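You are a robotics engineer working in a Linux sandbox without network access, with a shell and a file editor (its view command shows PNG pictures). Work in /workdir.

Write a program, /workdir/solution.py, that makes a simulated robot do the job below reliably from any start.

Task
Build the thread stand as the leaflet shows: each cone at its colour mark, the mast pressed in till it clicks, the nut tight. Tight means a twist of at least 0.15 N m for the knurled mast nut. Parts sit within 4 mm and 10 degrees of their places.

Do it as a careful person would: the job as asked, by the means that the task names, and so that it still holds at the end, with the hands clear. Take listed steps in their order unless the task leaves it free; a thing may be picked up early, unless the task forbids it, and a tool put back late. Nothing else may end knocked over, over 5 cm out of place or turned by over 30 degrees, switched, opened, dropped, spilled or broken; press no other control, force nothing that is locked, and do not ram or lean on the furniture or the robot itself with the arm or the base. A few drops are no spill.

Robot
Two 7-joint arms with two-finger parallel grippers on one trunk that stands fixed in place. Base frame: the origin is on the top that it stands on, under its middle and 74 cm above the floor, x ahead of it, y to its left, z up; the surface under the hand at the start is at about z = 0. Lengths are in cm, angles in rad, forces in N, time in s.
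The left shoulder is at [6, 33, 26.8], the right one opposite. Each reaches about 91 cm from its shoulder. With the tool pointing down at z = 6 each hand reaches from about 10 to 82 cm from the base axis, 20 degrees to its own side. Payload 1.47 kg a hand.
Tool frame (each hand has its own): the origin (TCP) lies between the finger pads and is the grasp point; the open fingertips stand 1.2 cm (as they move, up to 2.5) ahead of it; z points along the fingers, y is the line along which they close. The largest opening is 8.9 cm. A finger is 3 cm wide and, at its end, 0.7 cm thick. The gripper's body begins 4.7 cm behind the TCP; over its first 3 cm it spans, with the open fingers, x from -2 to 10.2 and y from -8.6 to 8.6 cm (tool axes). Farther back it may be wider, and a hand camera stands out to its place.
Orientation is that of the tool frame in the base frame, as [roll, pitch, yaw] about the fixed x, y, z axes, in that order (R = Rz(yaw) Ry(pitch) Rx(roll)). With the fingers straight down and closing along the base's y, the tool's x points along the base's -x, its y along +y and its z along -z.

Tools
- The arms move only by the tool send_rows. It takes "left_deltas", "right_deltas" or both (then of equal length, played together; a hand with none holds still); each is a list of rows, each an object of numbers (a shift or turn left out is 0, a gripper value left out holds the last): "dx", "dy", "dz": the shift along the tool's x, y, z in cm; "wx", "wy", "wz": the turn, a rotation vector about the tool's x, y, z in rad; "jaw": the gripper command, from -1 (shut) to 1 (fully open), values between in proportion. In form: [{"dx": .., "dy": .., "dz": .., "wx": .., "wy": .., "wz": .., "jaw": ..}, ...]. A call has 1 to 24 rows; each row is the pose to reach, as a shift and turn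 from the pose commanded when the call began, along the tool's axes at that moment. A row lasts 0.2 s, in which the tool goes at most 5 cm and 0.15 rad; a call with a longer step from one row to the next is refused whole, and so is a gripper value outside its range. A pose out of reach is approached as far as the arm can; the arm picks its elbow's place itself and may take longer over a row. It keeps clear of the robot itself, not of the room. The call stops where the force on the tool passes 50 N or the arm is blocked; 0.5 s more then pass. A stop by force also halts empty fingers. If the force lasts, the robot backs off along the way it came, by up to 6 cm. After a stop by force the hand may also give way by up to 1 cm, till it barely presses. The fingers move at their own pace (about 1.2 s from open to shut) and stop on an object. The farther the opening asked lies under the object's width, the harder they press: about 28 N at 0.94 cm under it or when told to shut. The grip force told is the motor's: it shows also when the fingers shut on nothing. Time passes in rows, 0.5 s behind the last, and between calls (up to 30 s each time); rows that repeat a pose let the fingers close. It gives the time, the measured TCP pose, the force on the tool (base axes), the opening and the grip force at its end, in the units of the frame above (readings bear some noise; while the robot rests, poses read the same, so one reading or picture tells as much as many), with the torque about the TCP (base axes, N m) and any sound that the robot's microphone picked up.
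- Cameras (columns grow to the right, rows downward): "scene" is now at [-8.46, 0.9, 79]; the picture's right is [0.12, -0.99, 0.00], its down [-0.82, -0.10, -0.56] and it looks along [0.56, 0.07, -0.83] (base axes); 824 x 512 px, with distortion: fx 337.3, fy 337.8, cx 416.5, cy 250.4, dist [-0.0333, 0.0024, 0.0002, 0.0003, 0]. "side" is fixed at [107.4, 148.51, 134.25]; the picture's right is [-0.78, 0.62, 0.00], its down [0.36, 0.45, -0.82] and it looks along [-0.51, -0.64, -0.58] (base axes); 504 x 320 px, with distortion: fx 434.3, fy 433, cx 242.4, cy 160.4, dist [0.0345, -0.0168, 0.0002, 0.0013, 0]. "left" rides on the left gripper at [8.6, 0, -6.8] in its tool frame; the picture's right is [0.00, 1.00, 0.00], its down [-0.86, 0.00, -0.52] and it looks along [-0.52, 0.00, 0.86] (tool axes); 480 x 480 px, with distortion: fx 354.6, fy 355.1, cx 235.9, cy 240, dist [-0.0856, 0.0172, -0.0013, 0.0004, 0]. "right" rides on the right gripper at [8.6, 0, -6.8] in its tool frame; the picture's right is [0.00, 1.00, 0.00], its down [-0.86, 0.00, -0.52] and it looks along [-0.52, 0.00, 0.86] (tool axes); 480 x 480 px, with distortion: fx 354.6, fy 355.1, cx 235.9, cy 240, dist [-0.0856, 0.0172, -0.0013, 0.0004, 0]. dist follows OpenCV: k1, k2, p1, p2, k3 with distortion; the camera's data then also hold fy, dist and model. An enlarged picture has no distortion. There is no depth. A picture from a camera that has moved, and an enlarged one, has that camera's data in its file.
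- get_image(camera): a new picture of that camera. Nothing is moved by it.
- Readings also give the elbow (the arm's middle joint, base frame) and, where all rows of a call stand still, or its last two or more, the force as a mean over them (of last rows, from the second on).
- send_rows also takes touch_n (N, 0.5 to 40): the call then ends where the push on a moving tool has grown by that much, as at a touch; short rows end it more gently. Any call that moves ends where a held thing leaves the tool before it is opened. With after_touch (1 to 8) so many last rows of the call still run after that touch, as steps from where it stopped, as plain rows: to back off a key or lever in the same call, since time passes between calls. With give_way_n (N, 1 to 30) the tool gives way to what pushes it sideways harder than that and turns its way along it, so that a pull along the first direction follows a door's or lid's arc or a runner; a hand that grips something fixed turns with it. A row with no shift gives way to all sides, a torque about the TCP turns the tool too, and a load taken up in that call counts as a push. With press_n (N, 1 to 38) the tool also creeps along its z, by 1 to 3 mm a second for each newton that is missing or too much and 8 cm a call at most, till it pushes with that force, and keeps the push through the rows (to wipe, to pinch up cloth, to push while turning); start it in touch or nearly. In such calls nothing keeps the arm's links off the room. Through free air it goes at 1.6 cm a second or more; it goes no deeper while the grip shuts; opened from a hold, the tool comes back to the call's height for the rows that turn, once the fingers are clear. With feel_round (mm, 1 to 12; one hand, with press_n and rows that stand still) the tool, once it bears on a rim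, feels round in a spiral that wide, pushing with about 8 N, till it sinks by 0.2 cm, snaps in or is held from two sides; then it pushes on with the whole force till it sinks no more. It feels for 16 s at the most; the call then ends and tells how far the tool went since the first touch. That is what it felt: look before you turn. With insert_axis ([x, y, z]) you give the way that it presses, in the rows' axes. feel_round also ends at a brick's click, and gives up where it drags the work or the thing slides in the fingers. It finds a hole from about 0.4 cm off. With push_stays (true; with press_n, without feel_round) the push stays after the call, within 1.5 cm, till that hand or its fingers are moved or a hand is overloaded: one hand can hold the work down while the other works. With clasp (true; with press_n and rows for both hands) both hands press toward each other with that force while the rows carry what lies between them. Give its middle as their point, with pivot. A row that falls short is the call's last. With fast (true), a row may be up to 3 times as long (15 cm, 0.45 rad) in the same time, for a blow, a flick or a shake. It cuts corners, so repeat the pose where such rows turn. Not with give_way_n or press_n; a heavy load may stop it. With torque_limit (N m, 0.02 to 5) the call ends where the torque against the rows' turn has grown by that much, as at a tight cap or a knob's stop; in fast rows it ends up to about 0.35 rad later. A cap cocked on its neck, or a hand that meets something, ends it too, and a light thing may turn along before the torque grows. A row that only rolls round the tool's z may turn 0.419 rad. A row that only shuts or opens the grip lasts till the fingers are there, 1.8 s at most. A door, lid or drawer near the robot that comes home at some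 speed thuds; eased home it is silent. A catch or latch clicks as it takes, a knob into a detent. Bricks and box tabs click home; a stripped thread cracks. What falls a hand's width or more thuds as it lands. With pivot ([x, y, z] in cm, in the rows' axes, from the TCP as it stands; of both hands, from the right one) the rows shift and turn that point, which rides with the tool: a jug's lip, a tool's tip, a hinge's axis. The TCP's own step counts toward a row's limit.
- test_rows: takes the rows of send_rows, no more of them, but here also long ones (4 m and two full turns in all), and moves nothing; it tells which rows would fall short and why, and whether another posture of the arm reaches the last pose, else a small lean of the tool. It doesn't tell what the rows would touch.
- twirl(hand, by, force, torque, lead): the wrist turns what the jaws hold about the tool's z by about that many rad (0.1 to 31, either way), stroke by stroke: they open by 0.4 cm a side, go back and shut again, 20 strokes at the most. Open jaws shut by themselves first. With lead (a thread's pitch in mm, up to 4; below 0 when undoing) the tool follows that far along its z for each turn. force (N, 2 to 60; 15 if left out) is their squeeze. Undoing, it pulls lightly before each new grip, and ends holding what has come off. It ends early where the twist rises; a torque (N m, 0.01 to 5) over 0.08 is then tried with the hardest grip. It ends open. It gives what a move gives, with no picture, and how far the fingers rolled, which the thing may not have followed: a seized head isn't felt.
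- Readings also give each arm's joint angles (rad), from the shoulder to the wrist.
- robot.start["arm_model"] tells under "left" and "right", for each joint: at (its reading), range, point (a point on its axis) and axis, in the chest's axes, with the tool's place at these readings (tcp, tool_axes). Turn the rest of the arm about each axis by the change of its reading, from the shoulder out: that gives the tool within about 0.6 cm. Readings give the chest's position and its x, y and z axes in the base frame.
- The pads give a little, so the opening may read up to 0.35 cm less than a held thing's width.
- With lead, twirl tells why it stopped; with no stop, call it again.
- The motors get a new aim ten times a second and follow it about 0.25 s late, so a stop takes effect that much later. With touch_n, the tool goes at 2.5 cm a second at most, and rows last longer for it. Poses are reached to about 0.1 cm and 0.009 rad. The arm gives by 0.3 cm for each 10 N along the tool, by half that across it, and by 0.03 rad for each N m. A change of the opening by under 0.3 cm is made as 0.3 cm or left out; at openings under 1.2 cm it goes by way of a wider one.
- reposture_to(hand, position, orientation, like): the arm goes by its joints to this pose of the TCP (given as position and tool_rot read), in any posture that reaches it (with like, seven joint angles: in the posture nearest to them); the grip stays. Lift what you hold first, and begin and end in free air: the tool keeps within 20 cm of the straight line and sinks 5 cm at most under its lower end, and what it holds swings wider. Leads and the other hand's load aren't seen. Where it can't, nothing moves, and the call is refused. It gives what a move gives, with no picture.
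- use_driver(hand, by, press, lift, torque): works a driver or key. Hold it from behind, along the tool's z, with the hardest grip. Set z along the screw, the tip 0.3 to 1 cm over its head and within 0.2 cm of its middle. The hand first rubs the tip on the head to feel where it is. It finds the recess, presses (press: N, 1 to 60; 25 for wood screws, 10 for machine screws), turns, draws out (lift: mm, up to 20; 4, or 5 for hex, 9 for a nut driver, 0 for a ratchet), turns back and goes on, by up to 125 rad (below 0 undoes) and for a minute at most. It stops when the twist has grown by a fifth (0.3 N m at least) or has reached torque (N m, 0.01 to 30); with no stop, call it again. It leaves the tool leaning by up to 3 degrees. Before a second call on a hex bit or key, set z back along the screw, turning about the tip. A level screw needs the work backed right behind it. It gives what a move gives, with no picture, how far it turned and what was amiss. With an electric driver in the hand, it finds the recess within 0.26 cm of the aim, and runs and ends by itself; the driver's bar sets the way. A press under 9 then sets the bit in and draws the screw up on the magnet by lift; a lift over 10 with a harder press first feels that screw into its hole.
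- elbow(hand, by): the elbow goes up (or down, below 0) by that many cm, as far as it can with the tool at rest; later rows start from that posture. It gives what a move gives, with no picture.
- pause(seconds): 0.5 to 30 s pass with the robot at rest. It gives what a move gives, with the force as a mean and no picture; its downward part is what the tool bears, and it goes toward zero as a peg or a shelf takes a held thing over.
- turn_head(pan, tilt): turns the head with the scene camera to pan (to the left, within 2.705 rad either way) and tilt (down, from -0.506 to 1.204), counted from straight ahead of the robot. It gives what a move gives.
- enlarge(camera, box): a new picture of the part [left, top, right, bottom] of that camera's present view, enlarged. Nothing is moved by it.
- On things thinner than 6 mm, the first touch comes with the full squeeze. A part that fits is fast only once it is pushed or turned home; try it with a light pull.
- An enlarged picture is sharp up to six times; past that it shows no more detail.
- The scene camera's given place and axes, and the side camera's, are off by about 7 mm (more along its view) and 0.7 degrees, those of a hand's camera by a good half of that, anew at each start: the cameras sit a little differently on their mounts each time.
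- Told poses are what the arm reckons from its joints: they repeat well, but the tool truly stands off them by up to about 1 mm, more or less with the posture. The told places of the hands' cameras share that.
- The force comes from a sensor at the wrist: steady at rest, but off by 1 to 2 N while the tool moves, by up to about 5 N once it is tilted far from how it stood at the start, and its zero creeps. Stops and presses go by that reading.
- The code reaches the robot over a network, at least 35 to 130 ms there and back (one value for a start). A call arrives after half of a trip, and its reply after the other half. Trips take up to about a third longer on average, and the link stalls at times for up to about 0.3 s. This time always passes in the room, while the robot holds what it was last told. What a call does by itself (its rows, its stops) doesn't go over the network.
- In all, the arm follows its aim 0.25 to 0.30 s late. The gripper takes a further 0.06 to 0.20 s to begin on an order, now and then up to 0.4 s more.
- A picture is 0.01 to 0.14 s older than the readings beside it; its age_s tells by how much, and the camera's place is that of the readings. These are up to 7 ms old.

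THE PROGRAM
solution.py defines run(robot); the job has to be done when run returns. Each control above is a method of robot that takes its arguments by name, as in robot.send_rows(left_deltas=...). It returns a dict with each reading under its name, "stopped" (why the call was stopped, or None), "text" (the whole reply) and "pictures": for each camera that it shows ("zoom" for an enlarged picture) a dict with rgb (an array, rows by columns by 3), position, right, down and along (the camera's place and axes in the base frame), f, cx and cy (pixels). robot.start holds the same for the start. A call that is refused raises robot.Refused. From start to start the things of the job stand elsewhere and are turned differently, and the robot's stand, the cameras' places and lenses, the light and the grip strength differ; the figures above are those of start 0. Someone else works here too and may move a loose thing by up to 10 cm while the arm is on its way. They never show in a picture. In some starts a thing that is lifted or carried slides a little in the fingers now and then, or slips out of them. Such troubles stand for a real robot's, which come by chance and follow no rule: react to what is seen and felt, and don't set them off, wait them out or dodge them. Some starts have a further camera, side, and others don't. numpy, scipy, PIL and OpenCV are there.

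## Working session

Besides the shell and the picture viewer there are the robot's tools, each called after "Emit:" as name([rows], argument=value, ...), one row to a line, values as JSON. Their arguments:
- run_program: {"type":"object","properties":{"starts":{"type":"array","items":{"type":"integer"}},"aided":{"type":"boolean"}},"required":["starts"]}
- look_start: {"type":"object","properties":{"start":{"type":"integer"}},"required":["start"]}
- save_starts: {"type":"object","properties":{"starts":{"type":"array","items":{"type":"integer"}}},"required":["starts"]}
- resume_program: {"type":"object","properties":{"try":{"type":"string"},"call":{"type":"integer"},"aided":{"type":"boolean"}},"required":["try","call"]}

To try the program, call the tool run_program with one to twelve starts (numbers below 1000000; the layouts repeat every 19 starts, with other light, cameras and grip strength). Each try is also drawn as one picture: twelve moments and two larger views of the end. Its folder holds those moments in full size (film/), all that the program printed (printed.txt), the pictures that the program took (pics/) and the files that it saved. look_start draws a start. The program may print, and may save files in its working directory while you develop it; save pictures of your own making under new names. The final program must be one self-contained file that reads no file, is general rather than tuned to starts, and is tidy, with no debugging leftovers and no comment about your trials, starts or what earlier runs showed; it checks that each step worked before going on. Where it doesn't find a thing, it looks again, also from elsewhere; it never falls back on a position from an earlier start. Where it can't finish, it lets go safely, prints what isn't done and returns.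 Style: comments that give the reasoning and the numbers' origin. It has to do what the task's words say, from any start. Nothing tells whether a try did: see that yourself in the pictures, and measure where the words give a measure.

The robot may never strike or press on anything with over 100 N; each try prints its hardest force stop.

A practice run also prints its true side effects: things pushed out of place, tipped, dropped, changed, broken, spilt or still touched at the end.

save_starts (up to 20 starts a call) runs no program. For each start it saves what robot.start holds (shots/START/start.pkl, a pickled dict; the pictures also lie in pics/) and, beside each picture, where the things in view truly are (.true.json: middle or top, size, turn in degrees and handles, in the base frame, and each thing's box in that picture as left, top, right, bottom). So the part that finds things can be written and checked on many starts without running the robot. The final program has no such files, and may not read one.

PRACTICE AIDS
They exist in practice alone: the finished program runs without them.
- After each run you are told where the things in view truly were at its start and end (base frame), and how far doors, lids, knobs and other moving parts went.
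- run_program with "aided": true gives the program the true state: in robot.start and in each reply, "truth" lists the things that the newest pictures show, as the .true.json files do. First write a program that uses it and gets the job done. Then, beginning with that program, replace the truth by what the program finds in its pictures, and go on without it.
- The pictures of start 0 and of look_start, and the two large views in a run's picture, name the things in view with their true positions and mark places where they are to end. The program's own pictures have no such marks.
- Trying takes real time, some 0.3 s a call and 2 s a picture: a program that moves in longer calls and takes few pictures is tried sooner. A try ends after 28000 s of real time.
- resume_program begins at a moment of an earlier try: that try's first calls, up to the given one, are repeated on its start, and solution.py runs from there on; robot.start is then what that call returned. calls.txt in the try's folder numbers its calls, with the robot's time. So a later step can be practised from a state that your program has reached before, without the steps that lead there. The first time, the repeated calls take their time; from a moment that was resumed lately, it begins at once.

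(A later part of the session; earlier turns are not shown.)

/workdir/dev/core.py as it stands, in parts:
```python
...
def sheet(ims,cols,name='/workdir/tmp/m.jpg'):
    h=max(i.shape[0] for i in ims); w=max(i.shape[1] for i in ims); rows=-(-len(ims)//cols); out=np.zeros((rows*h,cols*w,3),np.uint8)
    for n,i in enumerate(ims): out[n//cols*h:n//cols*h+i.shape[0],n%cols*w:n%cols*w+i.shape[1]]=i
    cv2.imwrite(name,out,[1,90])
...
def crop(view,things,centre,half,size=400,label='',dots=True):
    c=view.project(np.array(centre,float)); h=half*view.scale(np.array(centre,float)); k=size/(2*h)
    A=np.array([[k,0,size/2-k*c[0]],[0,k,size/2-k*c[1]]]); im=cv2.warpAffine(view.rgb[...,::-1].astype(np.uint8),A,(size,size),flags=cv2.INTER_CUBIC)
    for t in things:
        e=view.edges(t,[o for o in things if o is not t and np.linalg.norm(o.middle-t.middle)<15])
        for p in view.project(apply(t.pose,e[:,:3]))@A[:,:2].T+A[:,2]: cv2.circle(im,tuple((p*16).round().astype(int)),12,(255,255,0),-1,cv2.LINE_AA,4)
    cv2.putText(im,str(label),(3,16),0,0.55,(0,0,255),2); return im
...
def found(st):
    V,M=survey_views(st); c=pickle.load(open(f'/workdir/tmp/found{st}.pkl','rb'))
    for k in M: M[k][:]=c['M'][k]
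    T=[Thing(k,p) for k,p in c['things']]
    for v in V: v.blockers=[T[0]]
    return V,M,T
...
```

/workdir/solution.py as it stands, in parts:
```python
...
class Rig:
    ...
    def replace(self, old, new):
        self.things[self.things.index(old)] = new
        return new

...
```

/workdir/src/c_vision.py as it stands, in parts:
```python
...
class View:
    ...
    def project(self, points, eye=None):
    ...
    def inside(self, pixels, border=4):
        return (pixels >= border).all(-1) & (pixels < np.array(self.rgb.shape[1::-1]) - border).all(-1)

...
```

```bash
cd /workdir && export OMP_NUM_THREADS=1 && cat src/a_geometry.py && cat > dev/t_x.py <<'EOF'
exec(open('/workdir/dev/core.py').read())
V,M,K=found(4); W=[v for v in V if v.tag in('scene','board')]; p=np.array([24.,64.89,1.25])
ims=[crop(v,[],p,10,450,v.camera) for v in W if v.inside(v.project(p))]
sheet(ims[:4],4)
EOF
python3 dev/t_x.py
```

```text
"""Builds the thread stand in the leaflet's order: four spool pins, four saucers,
four cone holders, each cone at its colour mark, the mast, the guide, the nut.

There is no depth, so every thing is known by its shape, and its pose is found by
laying the shape's edges on the pictures. A survey finds all things that way and
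calibrates the cameras on the base. Each part is then fetched, measured against
its hole or pin while it hangs in the fingers, lowered by touch, and checked in
a picture. Whatever goes otherwise than planned raises Trouble; the robot then
looks how things lie now, and takes that step up again.
"""

import itertools
from collections import Counter, namedtuple
from contextlib import contextmanager, suppress
from functools import lru_cache

import cv2
import numpy as np
from numpy.linalg import inv as inverse
from scipy.ndimage import gaussian_filter1d, maximum_filter
from scipy.optimize import least_squares
from scipy.sparse.csgraph import dijkstra
from scipy.spatial.transform import Rotation

UP = np.array([0.0, 0.0, 1.0])
TAU = 2 * np.pi


# ---------------------------------------------------------------------------
# Geometry. Lengths are in cm, angles in rad, poses are 4 x 4 matrices.
# ---------------------------------------------------------------------------

def spin(axis, angle):
    """Rotation matrices about axis 0, 1 or 2, for one angle or an array."""
    angle = np.asarray(angle, float)
    i, j = (axis + 1) % 3, (axis + 2) % 3
    out = np.zeros(angle.shape + (3, 3))
    out[..., axis, axis] = 1
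    out[..., i, i] = out[..., j, j] = np.cos(angle)
    out[..., j, i] = np.sin(angle)
    out[..., i, j] = -np.sin(angle)
    return out


def pose(place=(0, 0, 0), turn=None):
    out = np.eye(4)
    out[:3, 3] = place
    if turn is not None:
        out[:3, :3] = turn
    return out


def apply(T, points):
    return np.asarray(points, float) @ T[:3, :3].T + T[:3, 3]


def undo(T, points):
    return (np.asarray(points, float) - T[:3, 3]) @ T[:3, :3]


def shifted(T, by):
    out = T.copy()
    out[..., :3, 3] += by
    return out


def twist(six):
    """The pose given by a shift and a rotation vector."""
    return pose(six[:3], cv2.Rodrigues(np.array(six[3:6], float))[0])


def about(frame, six):
    """The move given by a shift along, and a turn about, a frame's axes."""
    return frame @ twist(six) @ inverse(frame)


def untwist(T):
    return np.r_[T[:3, 3], Rotation.from_matrix(T[:3, :3]).as_rotvec()]


def unit(v):
    return v / (np.linalg.norm(v, axis=-1, keepdims=True) + 1e-12)


def angle_between(a, b):
    return float(np.arccos(np.clip(unit(a) @ unit(b), -1, 1)))


def least_turn(a, b):
    """The smallest rotation that takes direction a to direction b."""
    axis = np.cross(a, b)
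    if np.linalg.norm(axis) < 1e-6:
        axis = np.cross(a, [0.6, 0.8, 0.1])
    return twist(np.r_[0, 0, 0, unit(axis) * angle_between(a, b)])[:3, :3]


def between(A, B, share):
    return A @ twist(share * untwist(inverse(A) @ B))
```

View /workdir/tmp/m.jpg

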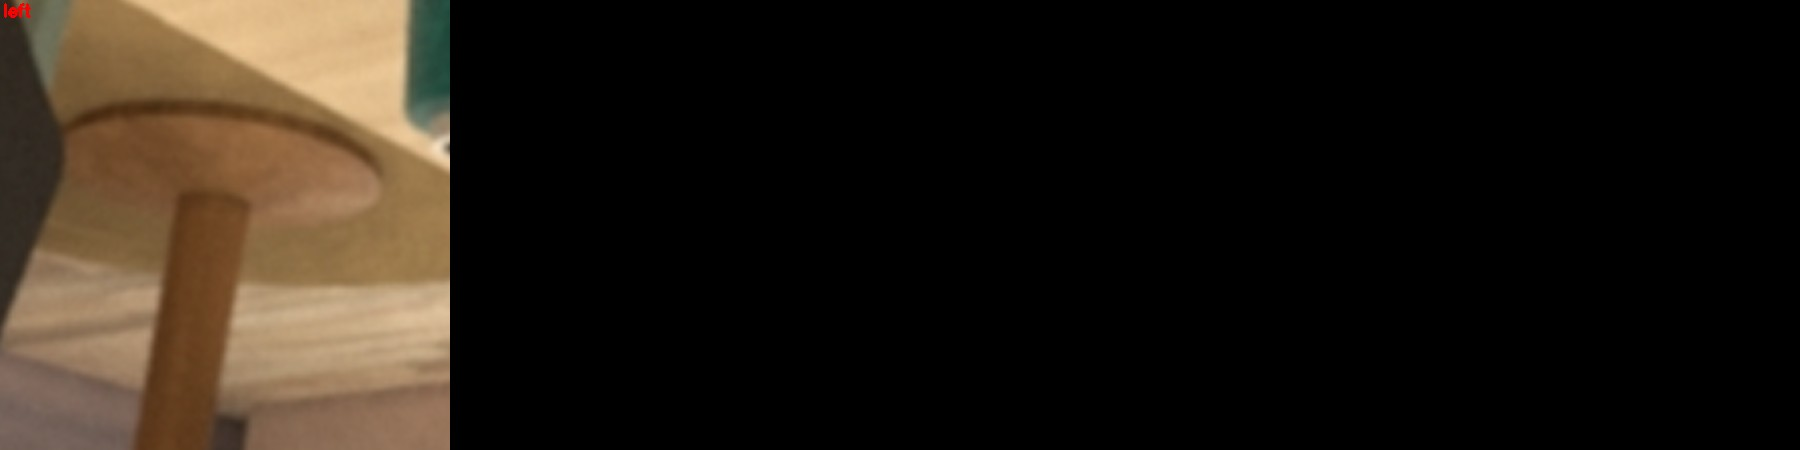

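```bash
cd /workdir && ls && wc -l src/*.py && cat src/i_job.py
```

```text
dev
pics
runs
shots
solution.py
src
start0
tmp
    98 src/a_geometry.py
   173 src/b_shapes.py
   261 src/c_vision.py
   166 src/d_arm.py
   384 src/e_hand.py
   283 src/f_find.py
   238 src/g_plan.py
   320 src/h_track.py
   385 src/i_job.py
  2308 total


# ---------------------------------------------------------------------------
# The job.
# ---------------------------------------------------------------------------

# A step brings a part's foot to (x, ROW_Y, seat) in the base's frame. On its
# way down the foot meets the hole or the pin at the height entry, and can't
# catch any more below rim. on is the number of the stand's piece that takes it.
Step = namedtuple("Step", "kind x seat entry rim on")
PIN_FOOT = MAST_FOOT = 0.8           # the depth of the holes, as felt
PIN_TOP, MAST_TOP = PIN_FOOT + 9, MAST_FOOT + 18.75
GUIDE_FOOT, NUT_FOOT = MAST_FOOT + 16.5, MAST_FOOT + 17.5
THREAD = 0.6           # the nut rests this far above its tight place: six turns of an M6 thread
PITCH_MM = 1.0
TWIST = 0.2            # N m; a third over what counts as tight
TOLERANCE = 0.4        # the task's
# Where the load's foot is held for gauging: (above the entry, aside). A saucer
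# and the guide would hide what they go on, and a pin or the mast is measured
# again right over its hole.
GAUGING = {"pin": ((10, 0), (1.2, 0)), "mast": ((9, 0), (1.2, 0)), "saucer": ((4.5, 0),), "guide": ((2.5, 2.5),)}
TRIES = 7              # for any one step


def leaflet_steps(marks):
    steps = [Step("pin", x, PIN_FOOT, BASE_TOP, BASE_TOP, 0) for x in STATIONS]
    for kinds, seat in ((["saucer"] * 4, BASE_TOP), (["holder"] * 4, BASE_TOP + 0.27), (marks, BASE_TOP + 0.27)):
        steps += [Step(kind, x, seat, PIN_TOP, PIN_TOP, 1 + i) for i, (kind, x) in enumerate(zip(kinds, STATIONS))]
    mast = len(steps) + 1
    return steps + [Step("mast", 0, MAST_FOOT, SOCKET_TOP, SOCKET_TOP, 0),
                    Step("guide", 0, GUIDE_FOOT, MAST_TOP, NUT_FOOT, mast),
                    Step("nut", 0, NUT_FOOT + THREAD, MAST_TOP, MAST_TOP, mast)]


def grip(hand, grasp, stop):
    """Come down on a part and shut the fingers on it. Gives the stop as it was
    made, or None if the part isn't there."""
    rig, part = hand.rig, stop.part
    flat = [thing for thing in rig.things if thing.kind in BEARERS]
    solid = [thing for thing in rig.things if thing.kind not in BEARERS and thing is not part]
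    # The jaws open wider where there is room for it.
    openings = [grasp.width + play for play in (2.0, 1.4) if room(stop.tool, grasp.width + play, solid) > 0.6
                and room(stop.tool, grasp.width + play, flat, 0, [0]) > 0.12] + [grasp.width + LEAST_PLAY]
    hand.other.park()
    hand.set_opening(openings[0])
    hand.travel(stop.joints)
    seen = spot(hand, part)
    if seen is None:
        return None
    part.pose = seen
    stop = best_stop(hand, part, grasp, steady=True)
    if stop is None:
        raise Trouble(f"the fingers have no room round the {part.name}")
    hand.move(stop.hover)
    hand.approach(stop.tool)
    # 1 cm under the part's width the fingers press with their whole force.
    hand.set_opening(max(grasp.width - 1.0, 0))
    note("grip", hand.opening, "for", grasp.width, "off", 10 * (hand.tool[:3, 3] - stop.tool[:3, 3]))  #DEV
    if abs(hand.opening - grasp.width) > 0.4:
        hand.set_opening(openings[0])
        return None
    return stop


def release(hand):
    """Open the fingers, not by much since they may be among things, and go up."""
    hand.held = None
    hand.set_opening(hand.opening + LEAST_PLAY + 0.2)
    hand.withdraw()


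def carry_over(hand, *choices):
    """Bring the load over a seat that its grasp suits, or give None. Each choice
    is a list of seats; the first easy one is taken, else the least hard."""
    grasp, best = Grasp(0, inverse(hand.held.pose), hand.held_width), None
    for seats in choices:
        best = best_seat(hand, seats, grasp, best.cost if best else np.inf) or best
        if best and best.cost < EASY:
            break
    if best:
        hand.other.park()
        hand.travel(best.joints)
    return best


def set_down(hand, *choices):
    """Lay the load on the table in one of these ways, if its grasp suits any."""
    stop = carry_over(hand, *choices)
    if stop is not None:
        if not hand.move(shifted(stop.tool, 0.6 * UP), 0.4, touch_n=4):
            hand.move(shifted(stop.tool, -0.2 * UP), 0.08, touch_n=2.5)
        hand.rig.things.append(settled(stop.part, hand.rig.things))
        if 0.3 < stop.part.axis[2] < 0.9:       # it is meant to fall over, and has to be sought then
            hand.rig.forget(hand.rig.things[-1])
        release(hand)
    return stop is not None


def put_aside(hand):
    """Set the load down at a free spot, where a pin held from above has to
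    stand, or else back where it was taken from."""
    load, things = hand.load, hand.rig.things
    upright = [rest for spot in free_spots(load, things) for rest in resting_seats(load, spot, True)]
    if not set_down(hand, *resting_places(load, things), *upright * (load.kind == "pin"), [(0, hand.taken)]):
        raise Trouble(f"there is no place to set the {load.name} down")


def aim_load(hand, place):
    """The tool pose that brings the load to a pose, or to the nearest like one."""
    load = hand.load
    if load.shape.boxes:
        turn = max((place @ alike(load))[:, :3, :3], key=lambda turn: turn[:, 0] @ load.pose[:3, 0])
    else:
        turn = least_turn(load.axis, place[:3, 2]) @ load.pose[:3, :3]
    return pose(place[:3, 3], turn) @ inverse(hand.held.pose)


def lower(hand, entry, step, end):
    """Lower the load, which hangs just over the entry, till its foot is at the
    height end in the base's frame: slowly past the rim and at the seat, faster
    in between. Where the rim holds it up, a firmer push lets the chamfer lead
    it in; failing that, the hand feels round for the hole."""
    def foot():
        return hand.load.pose[2, 3] - entry[2] + step.entry

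    for force in (3, 7):
        for height, pace in ((step.rim - 0.65, 0.1), (end + 0.6, 0.3), (end - 0.3, 0.08)):
            # The force reading errs by 2 N more in the faster stretch.
            if foot() > height + 0.1 and hand.rise(height - foot(), pace, touch_n=force + 2 * (pace > 0.1)):
                break
        note("   lowered to %.2f for %.2f" % (foot(), end), hand.reading("wrist_force"))  #DEV
        if foot() < min(end + 0.5, step.rim - 0.3):
            return
    hand.send([np.zeros(6)] * 4, press_n=6, feel_round=4, insert_axis=(-hand.tool[2, :3]).tolist())
    note("   felt to %.2f" % foot(), hand.reading("wrist_force"))  #DEV
    if foot() > step.rim - 0.3:
        raise Trouble(f"the {hand.held.name} doesn't find its way in")


class Job:
    def __init__(self, robot):
        self.rig = Rig(robot)
        self.steps = leaflet_steps(CONE_COLOURS)       # till the marks are read
        self.stand = []          # the base, then the parts fitted so far
        self.clicked = self.tight = self.troubled = False
        self.setbacks = 0        # of the load that is held now

    @property
    def step(self):
        return self.steps[min(len(self.stand), len(self.steps)) - 1]

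    def placed(self, step):
        return Thing(step.kind, self.stand[0].pose @ pose((step.x, ROW_Y, step.seat)))

    def move_stand(self, place):
        move = shifted(place, -place[2, 3] * UP) @ inverse(self.stand[0].pose)
        for thing in self.stand:
            thing.pose = move @ thing.pose

    def seats(self):
        """The next part's place. The palm may meet the pin's top before a saucer
        or holder is down, so these may be let go to slide the last bit."""
        seat = self.placed(self.step)
        short = ((0.15, 0.4), (0.3, 0.8), (0.6, 1.3)) * (seat.kind in ("saucer", "holder"))
        return [(0, seat)] + [(cost, seat.at(shifted(seat.pose, by * UP))) for cost, by in short]

    def look_about(self):
        base, marks = survey(self.rig)
        self.stand, self.steps = [base], leaflet_steps(marks)
        if missing(self.rig):
            raise Trouble("not every part has been found yet")

    def fetch(self):
        """Take up the next part, in a grasp that suits its seat."""
        rig, seats = self.rig, self.seats()
        for _ in range(4):
            loose = [thing for thing in rig.things if thing.kind in PARTS and thing not in self.stand]
            parts = [thing for thing in loose if thing.kind == self.step.kind]
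            if not parts:
                raise Trouble(f"no loose {seats[0][1].name} is known")
            # One that has fallen on the base would be in the others' way.
            fallen = [part for part in parts if self.stand[0].distance(specks(part)[:, :3]).min() < 0.5]
            plan = plan_next(rig, fallen or parts, seats, loose)
            if plan is None:
                # They may have been misjudged, so they are to be sought anew.
                for part in fallen or parts:
                    rig.forget(part)
                raise Trouble(f"no grasp brings the {parts[0].name} to its place")
            hand, part = plan.hand, plan.pick.part
            note("plan", part.kind, part.middle, hand.name, "cost %.1f" % plan.cost, "direct" if plan.seats is seats else "detour", untwist(plan.grasp.tool))  #DEV
            stop = grip(hand, plan.grasp, plan.pick)
            if stop is None:
                rig.forget(part)
                raise Trouble(f"the {part.name} is no longer where it was")
            # The fingers centre the part between them.
            hand.held = part.at(shifted(inverse(plan.grasp.tool), undo(hand.tool, stop.tool[:3, 3]) * [1, 0, 1]))
            hand.held_width, hand.taken, self.setbacks = hand.opening, part, 0
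            rig.things.remove(part)
            hand.withdraw()
            if plan.seats is seats:
                return hand
            if not set_down(hand, plan.seats):
                put_aside(hand)
        raise Trouble(f"the {seats[0][1].name} can't be got hold of as it has to be")

    def fit_part(self):
        """Fetch the next part, measure it against its place, put it on, and
        see that it has stayed there."""
        step, rig = self.step, self.rig
        hand = next((hand for hand in rig.hands if hand.held), None) or self.fetch()
        stop = carry_over(hand, self.seats()) if hand.held.kind == step.kind and self.setbacks < 3 else None
        if stop is None:
            put_aside(hand)
            raise Trouble("the part had to be set down for a new grasp")
        base = self.stand[0]
        for again, (above, aside) in enumerate(GAUGING.get(step.kind, ((2.7, 0),))):
            entry = apply(base.pose, (step.x, ROW_Y, step.entry))
            hand.approach(aim_load(hand, pose(entry + above * UP + aside * hand.tool[:3, 1], base.pose[:3, :3])), 1.0)
            place, entry = gauge(hand, base, self.stand[step.on], entry, again)
            self.move_stand(place)
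        if aside:
            hand.approach(aim_load(hand, pose(entry + 2 * UP, base.pose[:3, :3])))
        hand.approach(aim_load(hand, pose(entry + 0.35 * UP, base.pose[:3, :3])), 0.3)
        # The arm lands on whole millimetres, so only whole ones can be made good.
        miss = (entry - hand.load.pose[:3, 3]) * [1, 1, 0]
        if abs(miss).max() > 0.06:
            hand.move(shifted(hand.aim, miss.round(1)))
        note("   miss mm", 10 * miss[:2], 10 * (entry - hand.load.pose[:3, 3])[:2])  #DEV
        rig.sounds = ""
        lower(hand, entry, step, stop.part.pose[2, 3])
        release(hand)
        seat = self.placed(step)
        rig.traces.append(seat.middle)
        view = glance(hand, seat)
        if view is None or not self.admit([view]):
            raise Trouble(f"the {seat.name} isn't seen at its place")

    def admit(self, views):
        """Count the next part as fitted if the pictures show it at its place.
        One that hangs above it is a loose part, to be put on anew."""
        rig, part = self.rig, self.placed(self.step)
        above = height_above(part, views, rig.things)
        if above is None:
            return False
        rig.traces = []
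        rig.things.append(part)
        # A nut may be anywhere on its thread.
        if -TOLERANCE - THREAD * (part.kind == "nut") < above < TOLERANCE:
            self.stand.append(part)
            return True
        part.pose = shifted(part.pose, above * UP)
        return False

    def grip_from_above(self, height, widths):
        """Grip the newest part of the stand with an upright hand, its TCP at
        that height of the part. widths are the part's, along its y and its x."""
        rig, part = self.rig, self.stand[-1]
        loose = rig.replace(part, part.at(part.pose))
        try:
            options = [(stop, hand, grasp) for hand in rig.hands for quarter, width in enumerate(widths)
                       for grasp in [Grasp(0, pose(height * UP, spin(2, quarter * np.pi / 2) @ DOWN), width)]
                       if (stop := best_stop(hand, loose, grasp))]
            if not options:
                raise Trouble(f"no hand gets at the {part.name} from above")
            stop, hand, grasp = min(options, key=lambda option: option[0].cost)
            stop = grip(hand, grasp, stop)
        finally:
            rig.replace(loose, part)
        if stop is None:
            rig.forget(self.stand.pop())
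            raise Trouble(f"the {part.name} is no longer where it was put")
        return hand

    def press_mast(self):
        """Press the mast home. It would slide through the fingers, so they hold
        it where the palm comes to bear on its stud."""
        rig, hand = self.rig, self.grip_from_above(14.3, (1.0, 1.8))
        rig.call("pause", seconds=0.6)
        idle, pushed = hand.reading("wrist_force"), np.zeros(6)
        for _ in range(45):
            force = hand.reading("wrist_force") - idle
            # A catch takes 35 N at most, and the robot stops at 50.
            if force[2] > 42 or "snap" in rig.sounds or "click" in rig.sounds:
                break
            # A step adds 1.5 N. The arm bends aside as it pushes, which would
            # drag the base, so the hand yields to that: 0.015 cm is one newton.
            step = np.r_[np.r_[0.012 * force[:2], -0.12] @ hand.aim[:3, :3], 0, 0, 0]
            pushed += step
            if hand.send([step])["stopped"]:
                break
        hand.send([-0.85 * pushed * (i + 1) / 10 for i in range(10)])
        # Where no click was heard, a light pull tells whether the catch has taken.
        self.clicked = "snap" in rig.sounds or "click" in rig.sounds or hand.rise(1.5, 0.06, touch_n=8)
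        note("pressed", force, repr(rig.sounds), self.clicked)  #DEV
        release(hand)
        if not self.clicked:
            raise Trouble("the mast didn't click")

    def tighten_nut(self):
        """Start the nut on its thread under a light push, run it down, and turn
        it till the wrist feels the twist."""
        rig, nut, width = self.rig, self.stand[-1], 2 * SHAPES["nut"].tubes[0].r0
        hand = self.grip_from_above(2.7, (width,))
        # A quarter turn starts it; a wrist that lacks the room goes back first.
        lack = 1.8 - (hand.model.limits[6, 1] - hand.joints[6] * hand.model.signs[6])
        if lack > 0:
            hand.set_opening(width + LEAST_PLAY)
            hand.move(hand.aim @ pose(turn=spin(2, -lack)))
            hand.set_opening(width - 1.0)
        hand.send([np.r_[0, 0, 0, 0, 0, 0.2 * (i + 1)] for i in range(8)], press_n=4, torque_limit=TWIST)
        rolled, stiff = 0.0, False
        for _ in range(6):
            reply = rig.call("twirl", hand=hand.name, by=12.0, force=15, torque=TWIST, lead=PITCH_MM)
            rolled, stiff = rolled + reply["fingers rolled"], "rose to the torque" in reply["text"]
            if stiff or reply["stopped"]:
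                break
        hand.aim = hand.tool
        hand.withdraw()
        home = nut.at(self.stand[0].pose @ pose((0, ROW_Y, NUT_FOOT)))
        points = corners(home.middle, 3)
        views = [hand.look(points), rig.look("scene", rig.scene_mount, points)]
        above = height_above(home, views, [thing for thing in rig.things if thing is not nut])
        note("nut rolled", rolled, stiff, above)  #DEV
        self.tight = stiff and above is not None and above < THREAD / 2
        if not self.tight:
            raise Trouble("the nut isn't down and tight yet")

    def recover(self):
        """After a trouble: get the hands clear, and see how things lie now."""
        rig = self.rig
        for hand in rig.hands:
            hand.withdraw()
        if not self.stand:
            return
        self.setbacks += 1
        wide = overview(rig)
        self.move_stand(follow_stand(self.stand, wide))
        # A part that slipped out over its place may have dropped right into it.
        seat = self.placed(self.step)
        if seat.kind in missing(rig) and any(np.linalg.norm((trace - seat.middle)[:2]) < 4 for trace in rig.traces):
            self.admit(look_around(rig, seat.middle))
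        restock(rig, self.stand, wide, self.step.kind)

    def next_action(self):
        if self.troubled:
            return self.recover
        if not self.stand:
            return self.look_about
        if self.stand[-1].kind == "mast" and not self.clicked:
            return self.press_mast
        if len(self.stand) <= len(self.steps):
            return self.fit_part
        return None if self.tight else self.tighten_nut

    def build(self):
        """Work through the leaflet, with a few tries for each of its steps."""
        tries = Counter()
        while (action := self.next_action()) and tries[action, len(self.stand)] < TRIES:
            tries[action, len(self.stand)] += 1
            checkpoint(self, f"{len(self.stand)}{action.__name__[0]}{tries[action, len(self.stand)]}")  #DEV
            try:
                action()
                self.troubled = False
            except (Trouble, ValueError) as trouble:       # the latter from a fit that has nothing to go by
                print(f"Trouble: {trouble}.")
                note("!! TROUBLE", trouble, "" if isinstance(trouble, Trouble) else __import__("traceback").format_exc())  #DEV
                self.troubled = True

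    def finish(self):
        """Let go of what is still held, clear the hands away, and tell the outcome."""
        for hand in self.rig.hands:
            for action in (hand.withdraw, lambda: hand.held and put_aside(hand), hand.park):
                try:
                    action()
                except Trouble as trouble:
                    print(f"Trouble: {trouble}.")
        left = [Thing(step.kind, pose()).name for step in self.steps[max(len(self.stand) - 1, 0):]]
        left += ["the mast's click"] * (not self.clicked) + ["tightening the nut"] * (not self.tight)
        print("Not done: " + ", ".join(left) + "." if left else "The thread stand is built.")


def run(robot):
    job = Job(robot)
    job.build()
    job.finish()
```

```bash
cd /workdir; cat dev/build.py; cat dev/lg.sh
```

```text
import glob,sys,pickle,re
# usage: build.py [--from RUN NAME] [dev/experiment.py ...]  -> solution.py ; no args = final build
args=sys.argv[1:]; state=None
def tape(run):
    f=open(glob.glob(f'/workdir/runs/{int(run):03d}_*/tape.pkl')[0],'rb')
    while True:
        try: yield pickle.load(f)
        except EOFError: return
if args[:1]==['--from']:
    state=[e[2] for e in tape(args[1]) if e[:2]==('state',args[2])][-1]; print('resume at call',state['calls'],'time',state['time']); args=args[3:]
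text=''.join(open(f).read() for f in sorted(glob.glob('/workdir/src/*.py')))
if args: text+=f"\n\nSTATE={state!r}\n"+"".join("\n\n"+open(f).read() for f in ["/workdir/dev/x_dev.py"]+[a for a in args if a!="dev"])
else: text=re.sub(r'.*#DEV\n','',text)
open('/workdir/solution.py','w').write(text)
compile(text,'solution.py','exec')
print(text.count('\n'),'lines')
#!/bin/bash
# usage: lg.sh RUN  -> condensed log
f=$(ls /workdir/runs/$(printf %03d $1)_*/log.txt)
for x in $f; do echo "##### $x"; grep -v "aim reset\|confirm" $x | awk '/^   #/{ if ($0 ~ /leant|blocked|out of reach|heard/) print substr($0,1,260); next} {print substr($0,1,200)}'; done
```

```bash
cd /workdir && python3 - <<'E'
p='src/i_job.py'; s=open(p).read()
s=s.replace("TRIES = 7              # for any one step","TRIES = 10             # for any one step")
s=s.replace("except (Trouble, ValueError) as trouble:       # the latter from a fit that has nothing to go by","except (Trouble, ValueError, cv2.error) as trouble:       # the last two from a fit with nothing to go by")
open(p,'w').write(s)
E
python3 dev/build.py && awk 'length>120{print FILENAME": "FNR": "length}' solution.py; grep -n -i "start\b\|trial\|run 0\|debug\|note(" solution.py | head -20; cp solution.py tmp/final_v1.py; python3 dev/build.py dev
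```

```text
2285 lines
482:def fit_edges(sightings, place, sigma, reaches, start=None):
489:    x = np.zeros(len(sigma)) if start is None else start.copy()
539:# The links of robot.start["arm_model"] with all joints at zero, where the axes
625:    def __init__(self, start, name):
626:        model = start["arm_model"][name]
627:        self.shoulder = np.add(model["point"][0], start["chest position"])
835:        start, ends = self.joints, self.end_balls()
837:        need = np.minimum(FREE_AIR, self.clearance([start, goal], ends).min(0) - 0.2)
843:        if passable(start, goal):
845:        nodes = [start, goal]
846:        for q in (start, goal, (start + goal) / 2):
850:            scattered = start + dice.random((150, 1)) * (goal - start) + dice.normal(0, spread, (150, 7))
879:            start, q = self.joints, legs[0]
880:            tools = self.model.links(np.linspace(start, q, 15))[0]
883:            legs.insert(0, (start + q) / 2)
890:                if abs(q - start).max() < 0.2:
1009:        self.robot, self.last = robot, robot.start
1016:        self.first_view = self.view("scene", robot.start["pictures"]["scene"], self.scene_mount)
1077:        view = View(self.robot.start["pictures"][camera], mount)
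2203:        """Start the nut on its thread under a light push, run it down, and turn
2376 lines
```

Emit:
run_program(starts=[124])

```text
start 124: the program ran to its end; ended at 1241 s after 607 calls; force stops 0; side effects: none; picture: runs/030_start124/film.png
truly, at the start (base frame, cm): thread stand base middle [51.5, 13.6, 1.8], turned -170.0 degrees; spool pin middle [36.8, -27.1, 5.7], turned 94.0 degrees; white cone saucer middle [63.0, -25.2, 1.6], turned -138.0 degrees; black cone holder middle [54.3, -17.0, 2.9], turned -161.0 degrees; red thread cone middle [36.3, 51.8, 5.3], turned 150.0 degrees; spool pin middle [36.4, -20.8, 5.7], turned 94.0 degrees; white cone saucer middle [61.1, -17.1, 1.8], turned 163.0 degrees; black cone holder middle [53.9, -24.5, 2.9], turned 33.0 degrees; yellow thread cone middle [37.3, 37.9, 5.3], turned 80.0 degrees; spool pin middle [36.0, -14.4, 5.7], turned 94.0 degrees; white cone saucer middle [60.3, -9.0, 1.8], turned -101.0 degrees; black cone holder middle [40.0, -5.5, 2.9], turned -24.0 degrees; teal thread cone middle [47.4, 54.6, 5.3], turned -170.0 degrees; spool pin middle [35.5, -8.0, 5.7], turned 94.0 degrees; white cone saucer middle [48.6, -8.2, 1.8], turned 94.0 degrees; black cone holder middle [45.3, -28.1, 2.9], turned 41.0 degrees
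truly, at the end (base frame, cm): thread stand base middle [51.5, 13.6, 1.8], turned -170.0 degrees; spool pin middle [62.4, 15.0, 5.3], turned 145.0 degrees; white cone saucer middle [40.7, 11.1, 2.7], turned 179.0 degrees; black cone holder middle [62.4, 15.0, 4.1], turned -136.0 degrees; red thread cone middle [62.4, 15.0, 6.5], turned 100.0 degrees; spool pin middle [56.2, 13.9, 5.3], turned 130.0 degrees; white cone saucer middle [46.9, 12.2, 2.7], turned -171.0 degrees; black cone holder middle [40.7, 11.2, 4.1], turned 66.0 degrees; yellow thread cone middle [56.2, 13.9, 6.5], turned 45.0 degrees; spool pin middle [46.9, 12.2, 5.3], turned 136.0 degrees; white cone saucer middle [56.2, 13.8, 2.7], turned -76.0 degrees; black cone holder middle [47.0, 12.2, 4.1], turned 7.0 degrees; teal thread cone middle [47.0, 12.2, 6.5], turned 153.0 degrees; spool pin middle [40.7, 11.1, 5.3], turned 115.0 degrees; white cone saucer middle [62.4, 15.0, 2.7], turned 121.0 degrees; black cone holder middle [56.1, 13.9, 4.1], turned 96.0 degrees
Trouble: the holder is no longer where it was.
The thread stand is built.
```

```bash
cd /workdir && dev/lg.sh 30 | grep -n "leant\|TROUBLE\|blocked\|heard\|nut\|pressed" | head -40; ls runs/030_start124 runs/030_start124/film
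```

```text
90:!! TROUBLE the holder is no longer where it was 
182:   #535 971.5s l send_ 1 [-0.03 -0.02  0.12]  p [51.52 13.15 15.01] F [-4.7  1.  18. ] w 0.99 27.7  heard: snap
183:pressed [-4.6  1.1 18. ] 'snap' True
194:plan nut [41.47 31.38  1.28] left cost 2.9 direct [-1.64  0.    2.36  0.    1.83  0.  ]
195:spot nut [41.55 31.4   1.28] [ 0.08  0.02 -0.  ] sup 0.57 1.00 [n67]
198:gauge nut load [ 0.45  0.23 -0.8   0.31 -0.83 -0.27] base [ 0.52  0.56 -1.04] 0.17 play [ 0.09 -0.24] scene [-0.89 -0.19  2.57] sup [0.75 0.81 0.   0.   0.43 0.18 0.65 0.43 0.97 0.24 0.42 0.13] [n68]
201:height nut [0.03 0.02 0.08] sup 0.77 1.00 [n69]
203:spot nut [51.57 13.14 19.89] [ 0.07  0.04 -0.01] sup 0.64 1.00 [n70]
205:height nut [ 0.02 -0.    0.07] sup 0.71 1.00 [n71]
206:nut rolled 35.204 True 0.06696124169455686
runs/030_start124:
calls.txt
film
film.png
log.txt
n001_0.jpg
n002_0.jpg
n003_0.jpg
n003_1.jpg
n003_2.jpg
n003_3.jpg
n003_4.jpg
n003_5.jpg
n003_6.jpg
n003_7.jpg
n003_8.jpg
n004_0.jpg
n005_0.jpg
n005_1.jpg
n006_0.jpg
n006_1.jpg
n007_0.jpg
n008_0.jpg
n009_0.jpg
n009_1.jpg
n010_0.jpg
n010_1.jpg
n011_0.jpg
n012_0.jpg
n013_0.jpg
n013_1.jpg
n014_0.jpg
n014_1.jpg
n015_0.jpg
n016_0.jpg
n017_0.jpg
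n017_1.jpg
n018_0.jpg
n018_1.jpg
n019_0.jpg
n020_0.jpg
n021_0.jpg
n021_1.jpg
n022_0.jpg
n023_0.jpg
n024_0.jpg
n024_1.jpg
n025_0.jpg
n026_0.jpg
n027_0.jpg
n027_1.jpg
n028_0.jpg
n029_0.jpg
n030_0.jpg
n030_1.jpg
n031_0.jpg
n032_0.jpg
n033_0.jpg
n034_0.jpg
n034_1.jpg
n034_2.jpg
n035_0.jpg
n036_0.jpg
n036_1.jpg
n037_0.jpg
n038_0.jpg
n039_0.jpg
n039_1.jpg
n040_0.jpg
n041_0.jpg
n042_0.jpg
n042_1.jpg
n043_0.jpg
n044_0.jpg
n045_0.jpg
n045_1.jpg
n046_0.jpg
n047_0.jpg
n048_0.jpg
n048_1.jpg
n049_0.jpg
n050_0.jpg
n051_0.jpg
n051_1.jpg
n052_0.jpg
n053_0.jpg
n054_0.jpg
n054_1.jpg
n055_0.jpg
n056_0.jpg
n057_0.jpg
n057_1.jpg
n058_0.jpg
n059_0.jpg
n060_0.jpg
n060_1.jpg
n061_0.jpg
n061_1.jpg
n062_0.jpg
n063_0.jpg
n064_0.jpg
n065_0.jpg
n065_1.jpg
n066_0.jpg
n067_0.jpg
n068_0.jpg
n068_1.jpg
n069_0.jpg
n070_0.jpg
n071_0.jpg
n071_1.jpg
pics
printed.txt
solution.py
tape.pkl

runs/030_start124/film:
00_0s.png
01_42s.png
02_86s.png
03_152s.png
04_217s.png
05_301s.png
06_376s.png
07_529s.png
08_726s.png
09_895s.png
10_1047s.png
11_1241s.png
```

View /workdir/runs/030_start124/film.png

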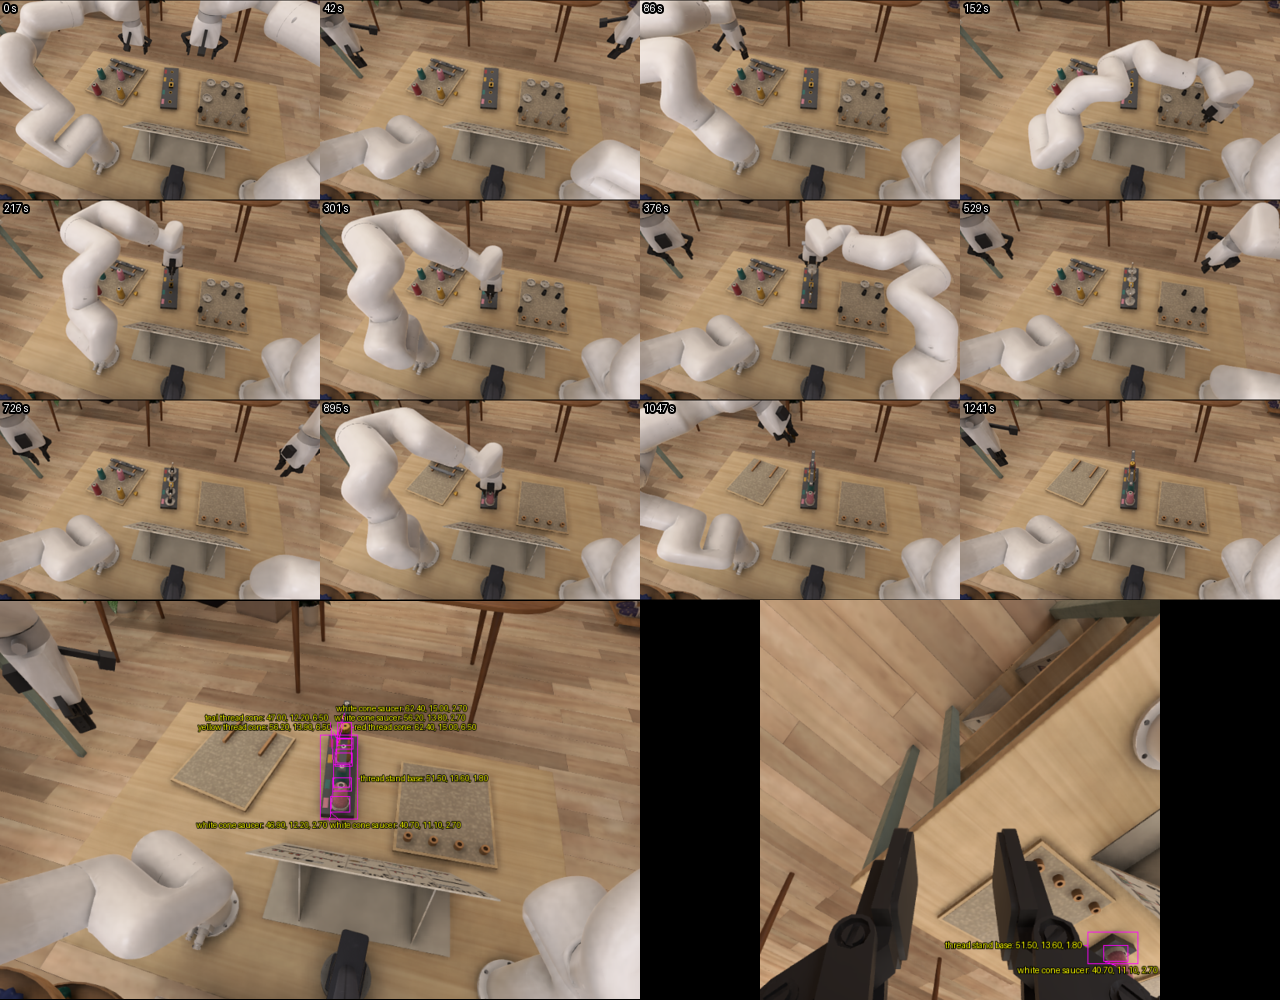

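```bash
cd /workdir && stat -c '%y %n' runs/030_start124/{n001_0.jpg,n071_1.jpg,film.png,solution.py,log.txt} runs/029_start120/{n001_0.jpg,film.png} runs/029_start116/{n001_0.jpg,film.png}; dev/lg.sh 30 | sed -n 80,104p; python3 dev/build.py; cmp solution.py tmp/final_v1.py
```

```text
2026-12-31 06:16:20.760402803 +0000 runs/030_start124/n001_0.jpg
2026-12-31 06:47:40.721986442 +0000 runs/030_start124/n071_1.jpg
1970-01-01 00:00:00.000000000 +0000 runs/030_start124/film.png
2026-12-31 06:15:40.262287858 +0000 runs/030_start124/solution.py
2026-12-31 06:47:42.633585151 +0000 runs/030_start124/log.txt
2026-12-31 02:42:13.513462449 +0000 runs/029_start120/n001_0.jpg
1970-01-01 00:00:00.000000000 +0000 runs/029_start120/film.png
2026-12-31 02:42:13.397376788 +0000 runs/029_start116/n001_0.jpg
1970-01-01 00:00:00.000000000 +0000 runs/029_start116/film.png
grip 5.19 for 5.2 off [-0.05  0.06  0.26]
  slide 0.40 0.55 [0.1  0.12 0.76 0.   0.32 0.  ]
gauge saucer load [0.08 0.18 0.87 0.93 0.76 0.12] base [-0.32 -0.09 -0.54] -0.01 play [-0.09  0.13] scene [-1.15  0.37  2.03] sup [0.84 0.96 0.92 0.04 0.   0.   0.49 0.13 0.96 0.37 0.75 0.82] [n30]
   miss mm [0.17 0.27] [0.17 0.27]
   lowered to 3.08 for 3.43 [ 0.2  0.1 -0.3]
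height saucer [-0.02 -0.02 -0.01] sup 0.95 0.74 [n31]
== checkpoint 9f1 call 273 t 489.0 cpu 81 real 636
plan holder [ 53.73 -24.5    2.9 ] right cost 1.5 direct [ 1.33  0.    3.56 -0.   -2.88 -0.  ]
spot holder [ 53.79 -24.5    2.9 ] [ 0.06  0.   -0.  ] sup 0.92 1.00 [n32]
grip 1.08 for 2.08 off [-0.01 -0.12  0.62]
!! TROUBLE the holder is no longer where it was 
== checkpoint 9r1 call 281 t 514.6 cpu 93 real 668
follow stand 0.89 [ 0.01 -0.06 -0.   -0.   -0.   -0.  ] [n33]
restock {'holder': 1} hints [array([ 44.53, -22.6 ,   2.92])] traces [array([ 53.79, -24.5 ,   2.9 ])]
  looked round [ 44.53 -22.6    2.92] still missing {} [n34]
== checkpoint 9f2 call 297 t 542.1 cpu 99 real 701
plan holder [ 54.14 -16.95   2.9 ] left cost 1.1 direct [-0.22  0.    3.97 -0.   -2.88 -0.  ]
spot holder [ 54.31 -16.86   2.9 ] [ 0.17  0.1  -0.  ] sup 0.90 1.00 [n35]
grip 2.16 for 2.08 off [ 0.02 -0.07  0.18]
  slide 0.64 0.66 [-0.01 -0.    0.2  -0.   -0.43 -0.  ]
gauge holder load [ 0.27  0.14 -0.03 -0.17 -0.38 -0.01] base [-0.3  -0.83  0.03] -0.07 play [ 0.15 -0.08] scene [ 0.5  -0.5  -0.64] sup [0.78 0.73 0.97 0.11 0.66 0.68 0.91 0.81 0.96 0.2  0.66 0.74] [n
   miss mm [-0.41 -0.21] [-0.41 -0.21]
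   lowered to 2.43 for 2.74 [-0.3  0.2  0.5]
height holder [-0.01 -0.03  0.05] sup 0.87 0.78 [n37]
== checkpoint 10f1 call 322 t 593.2 cpu 106 real 763
2285 lines
```

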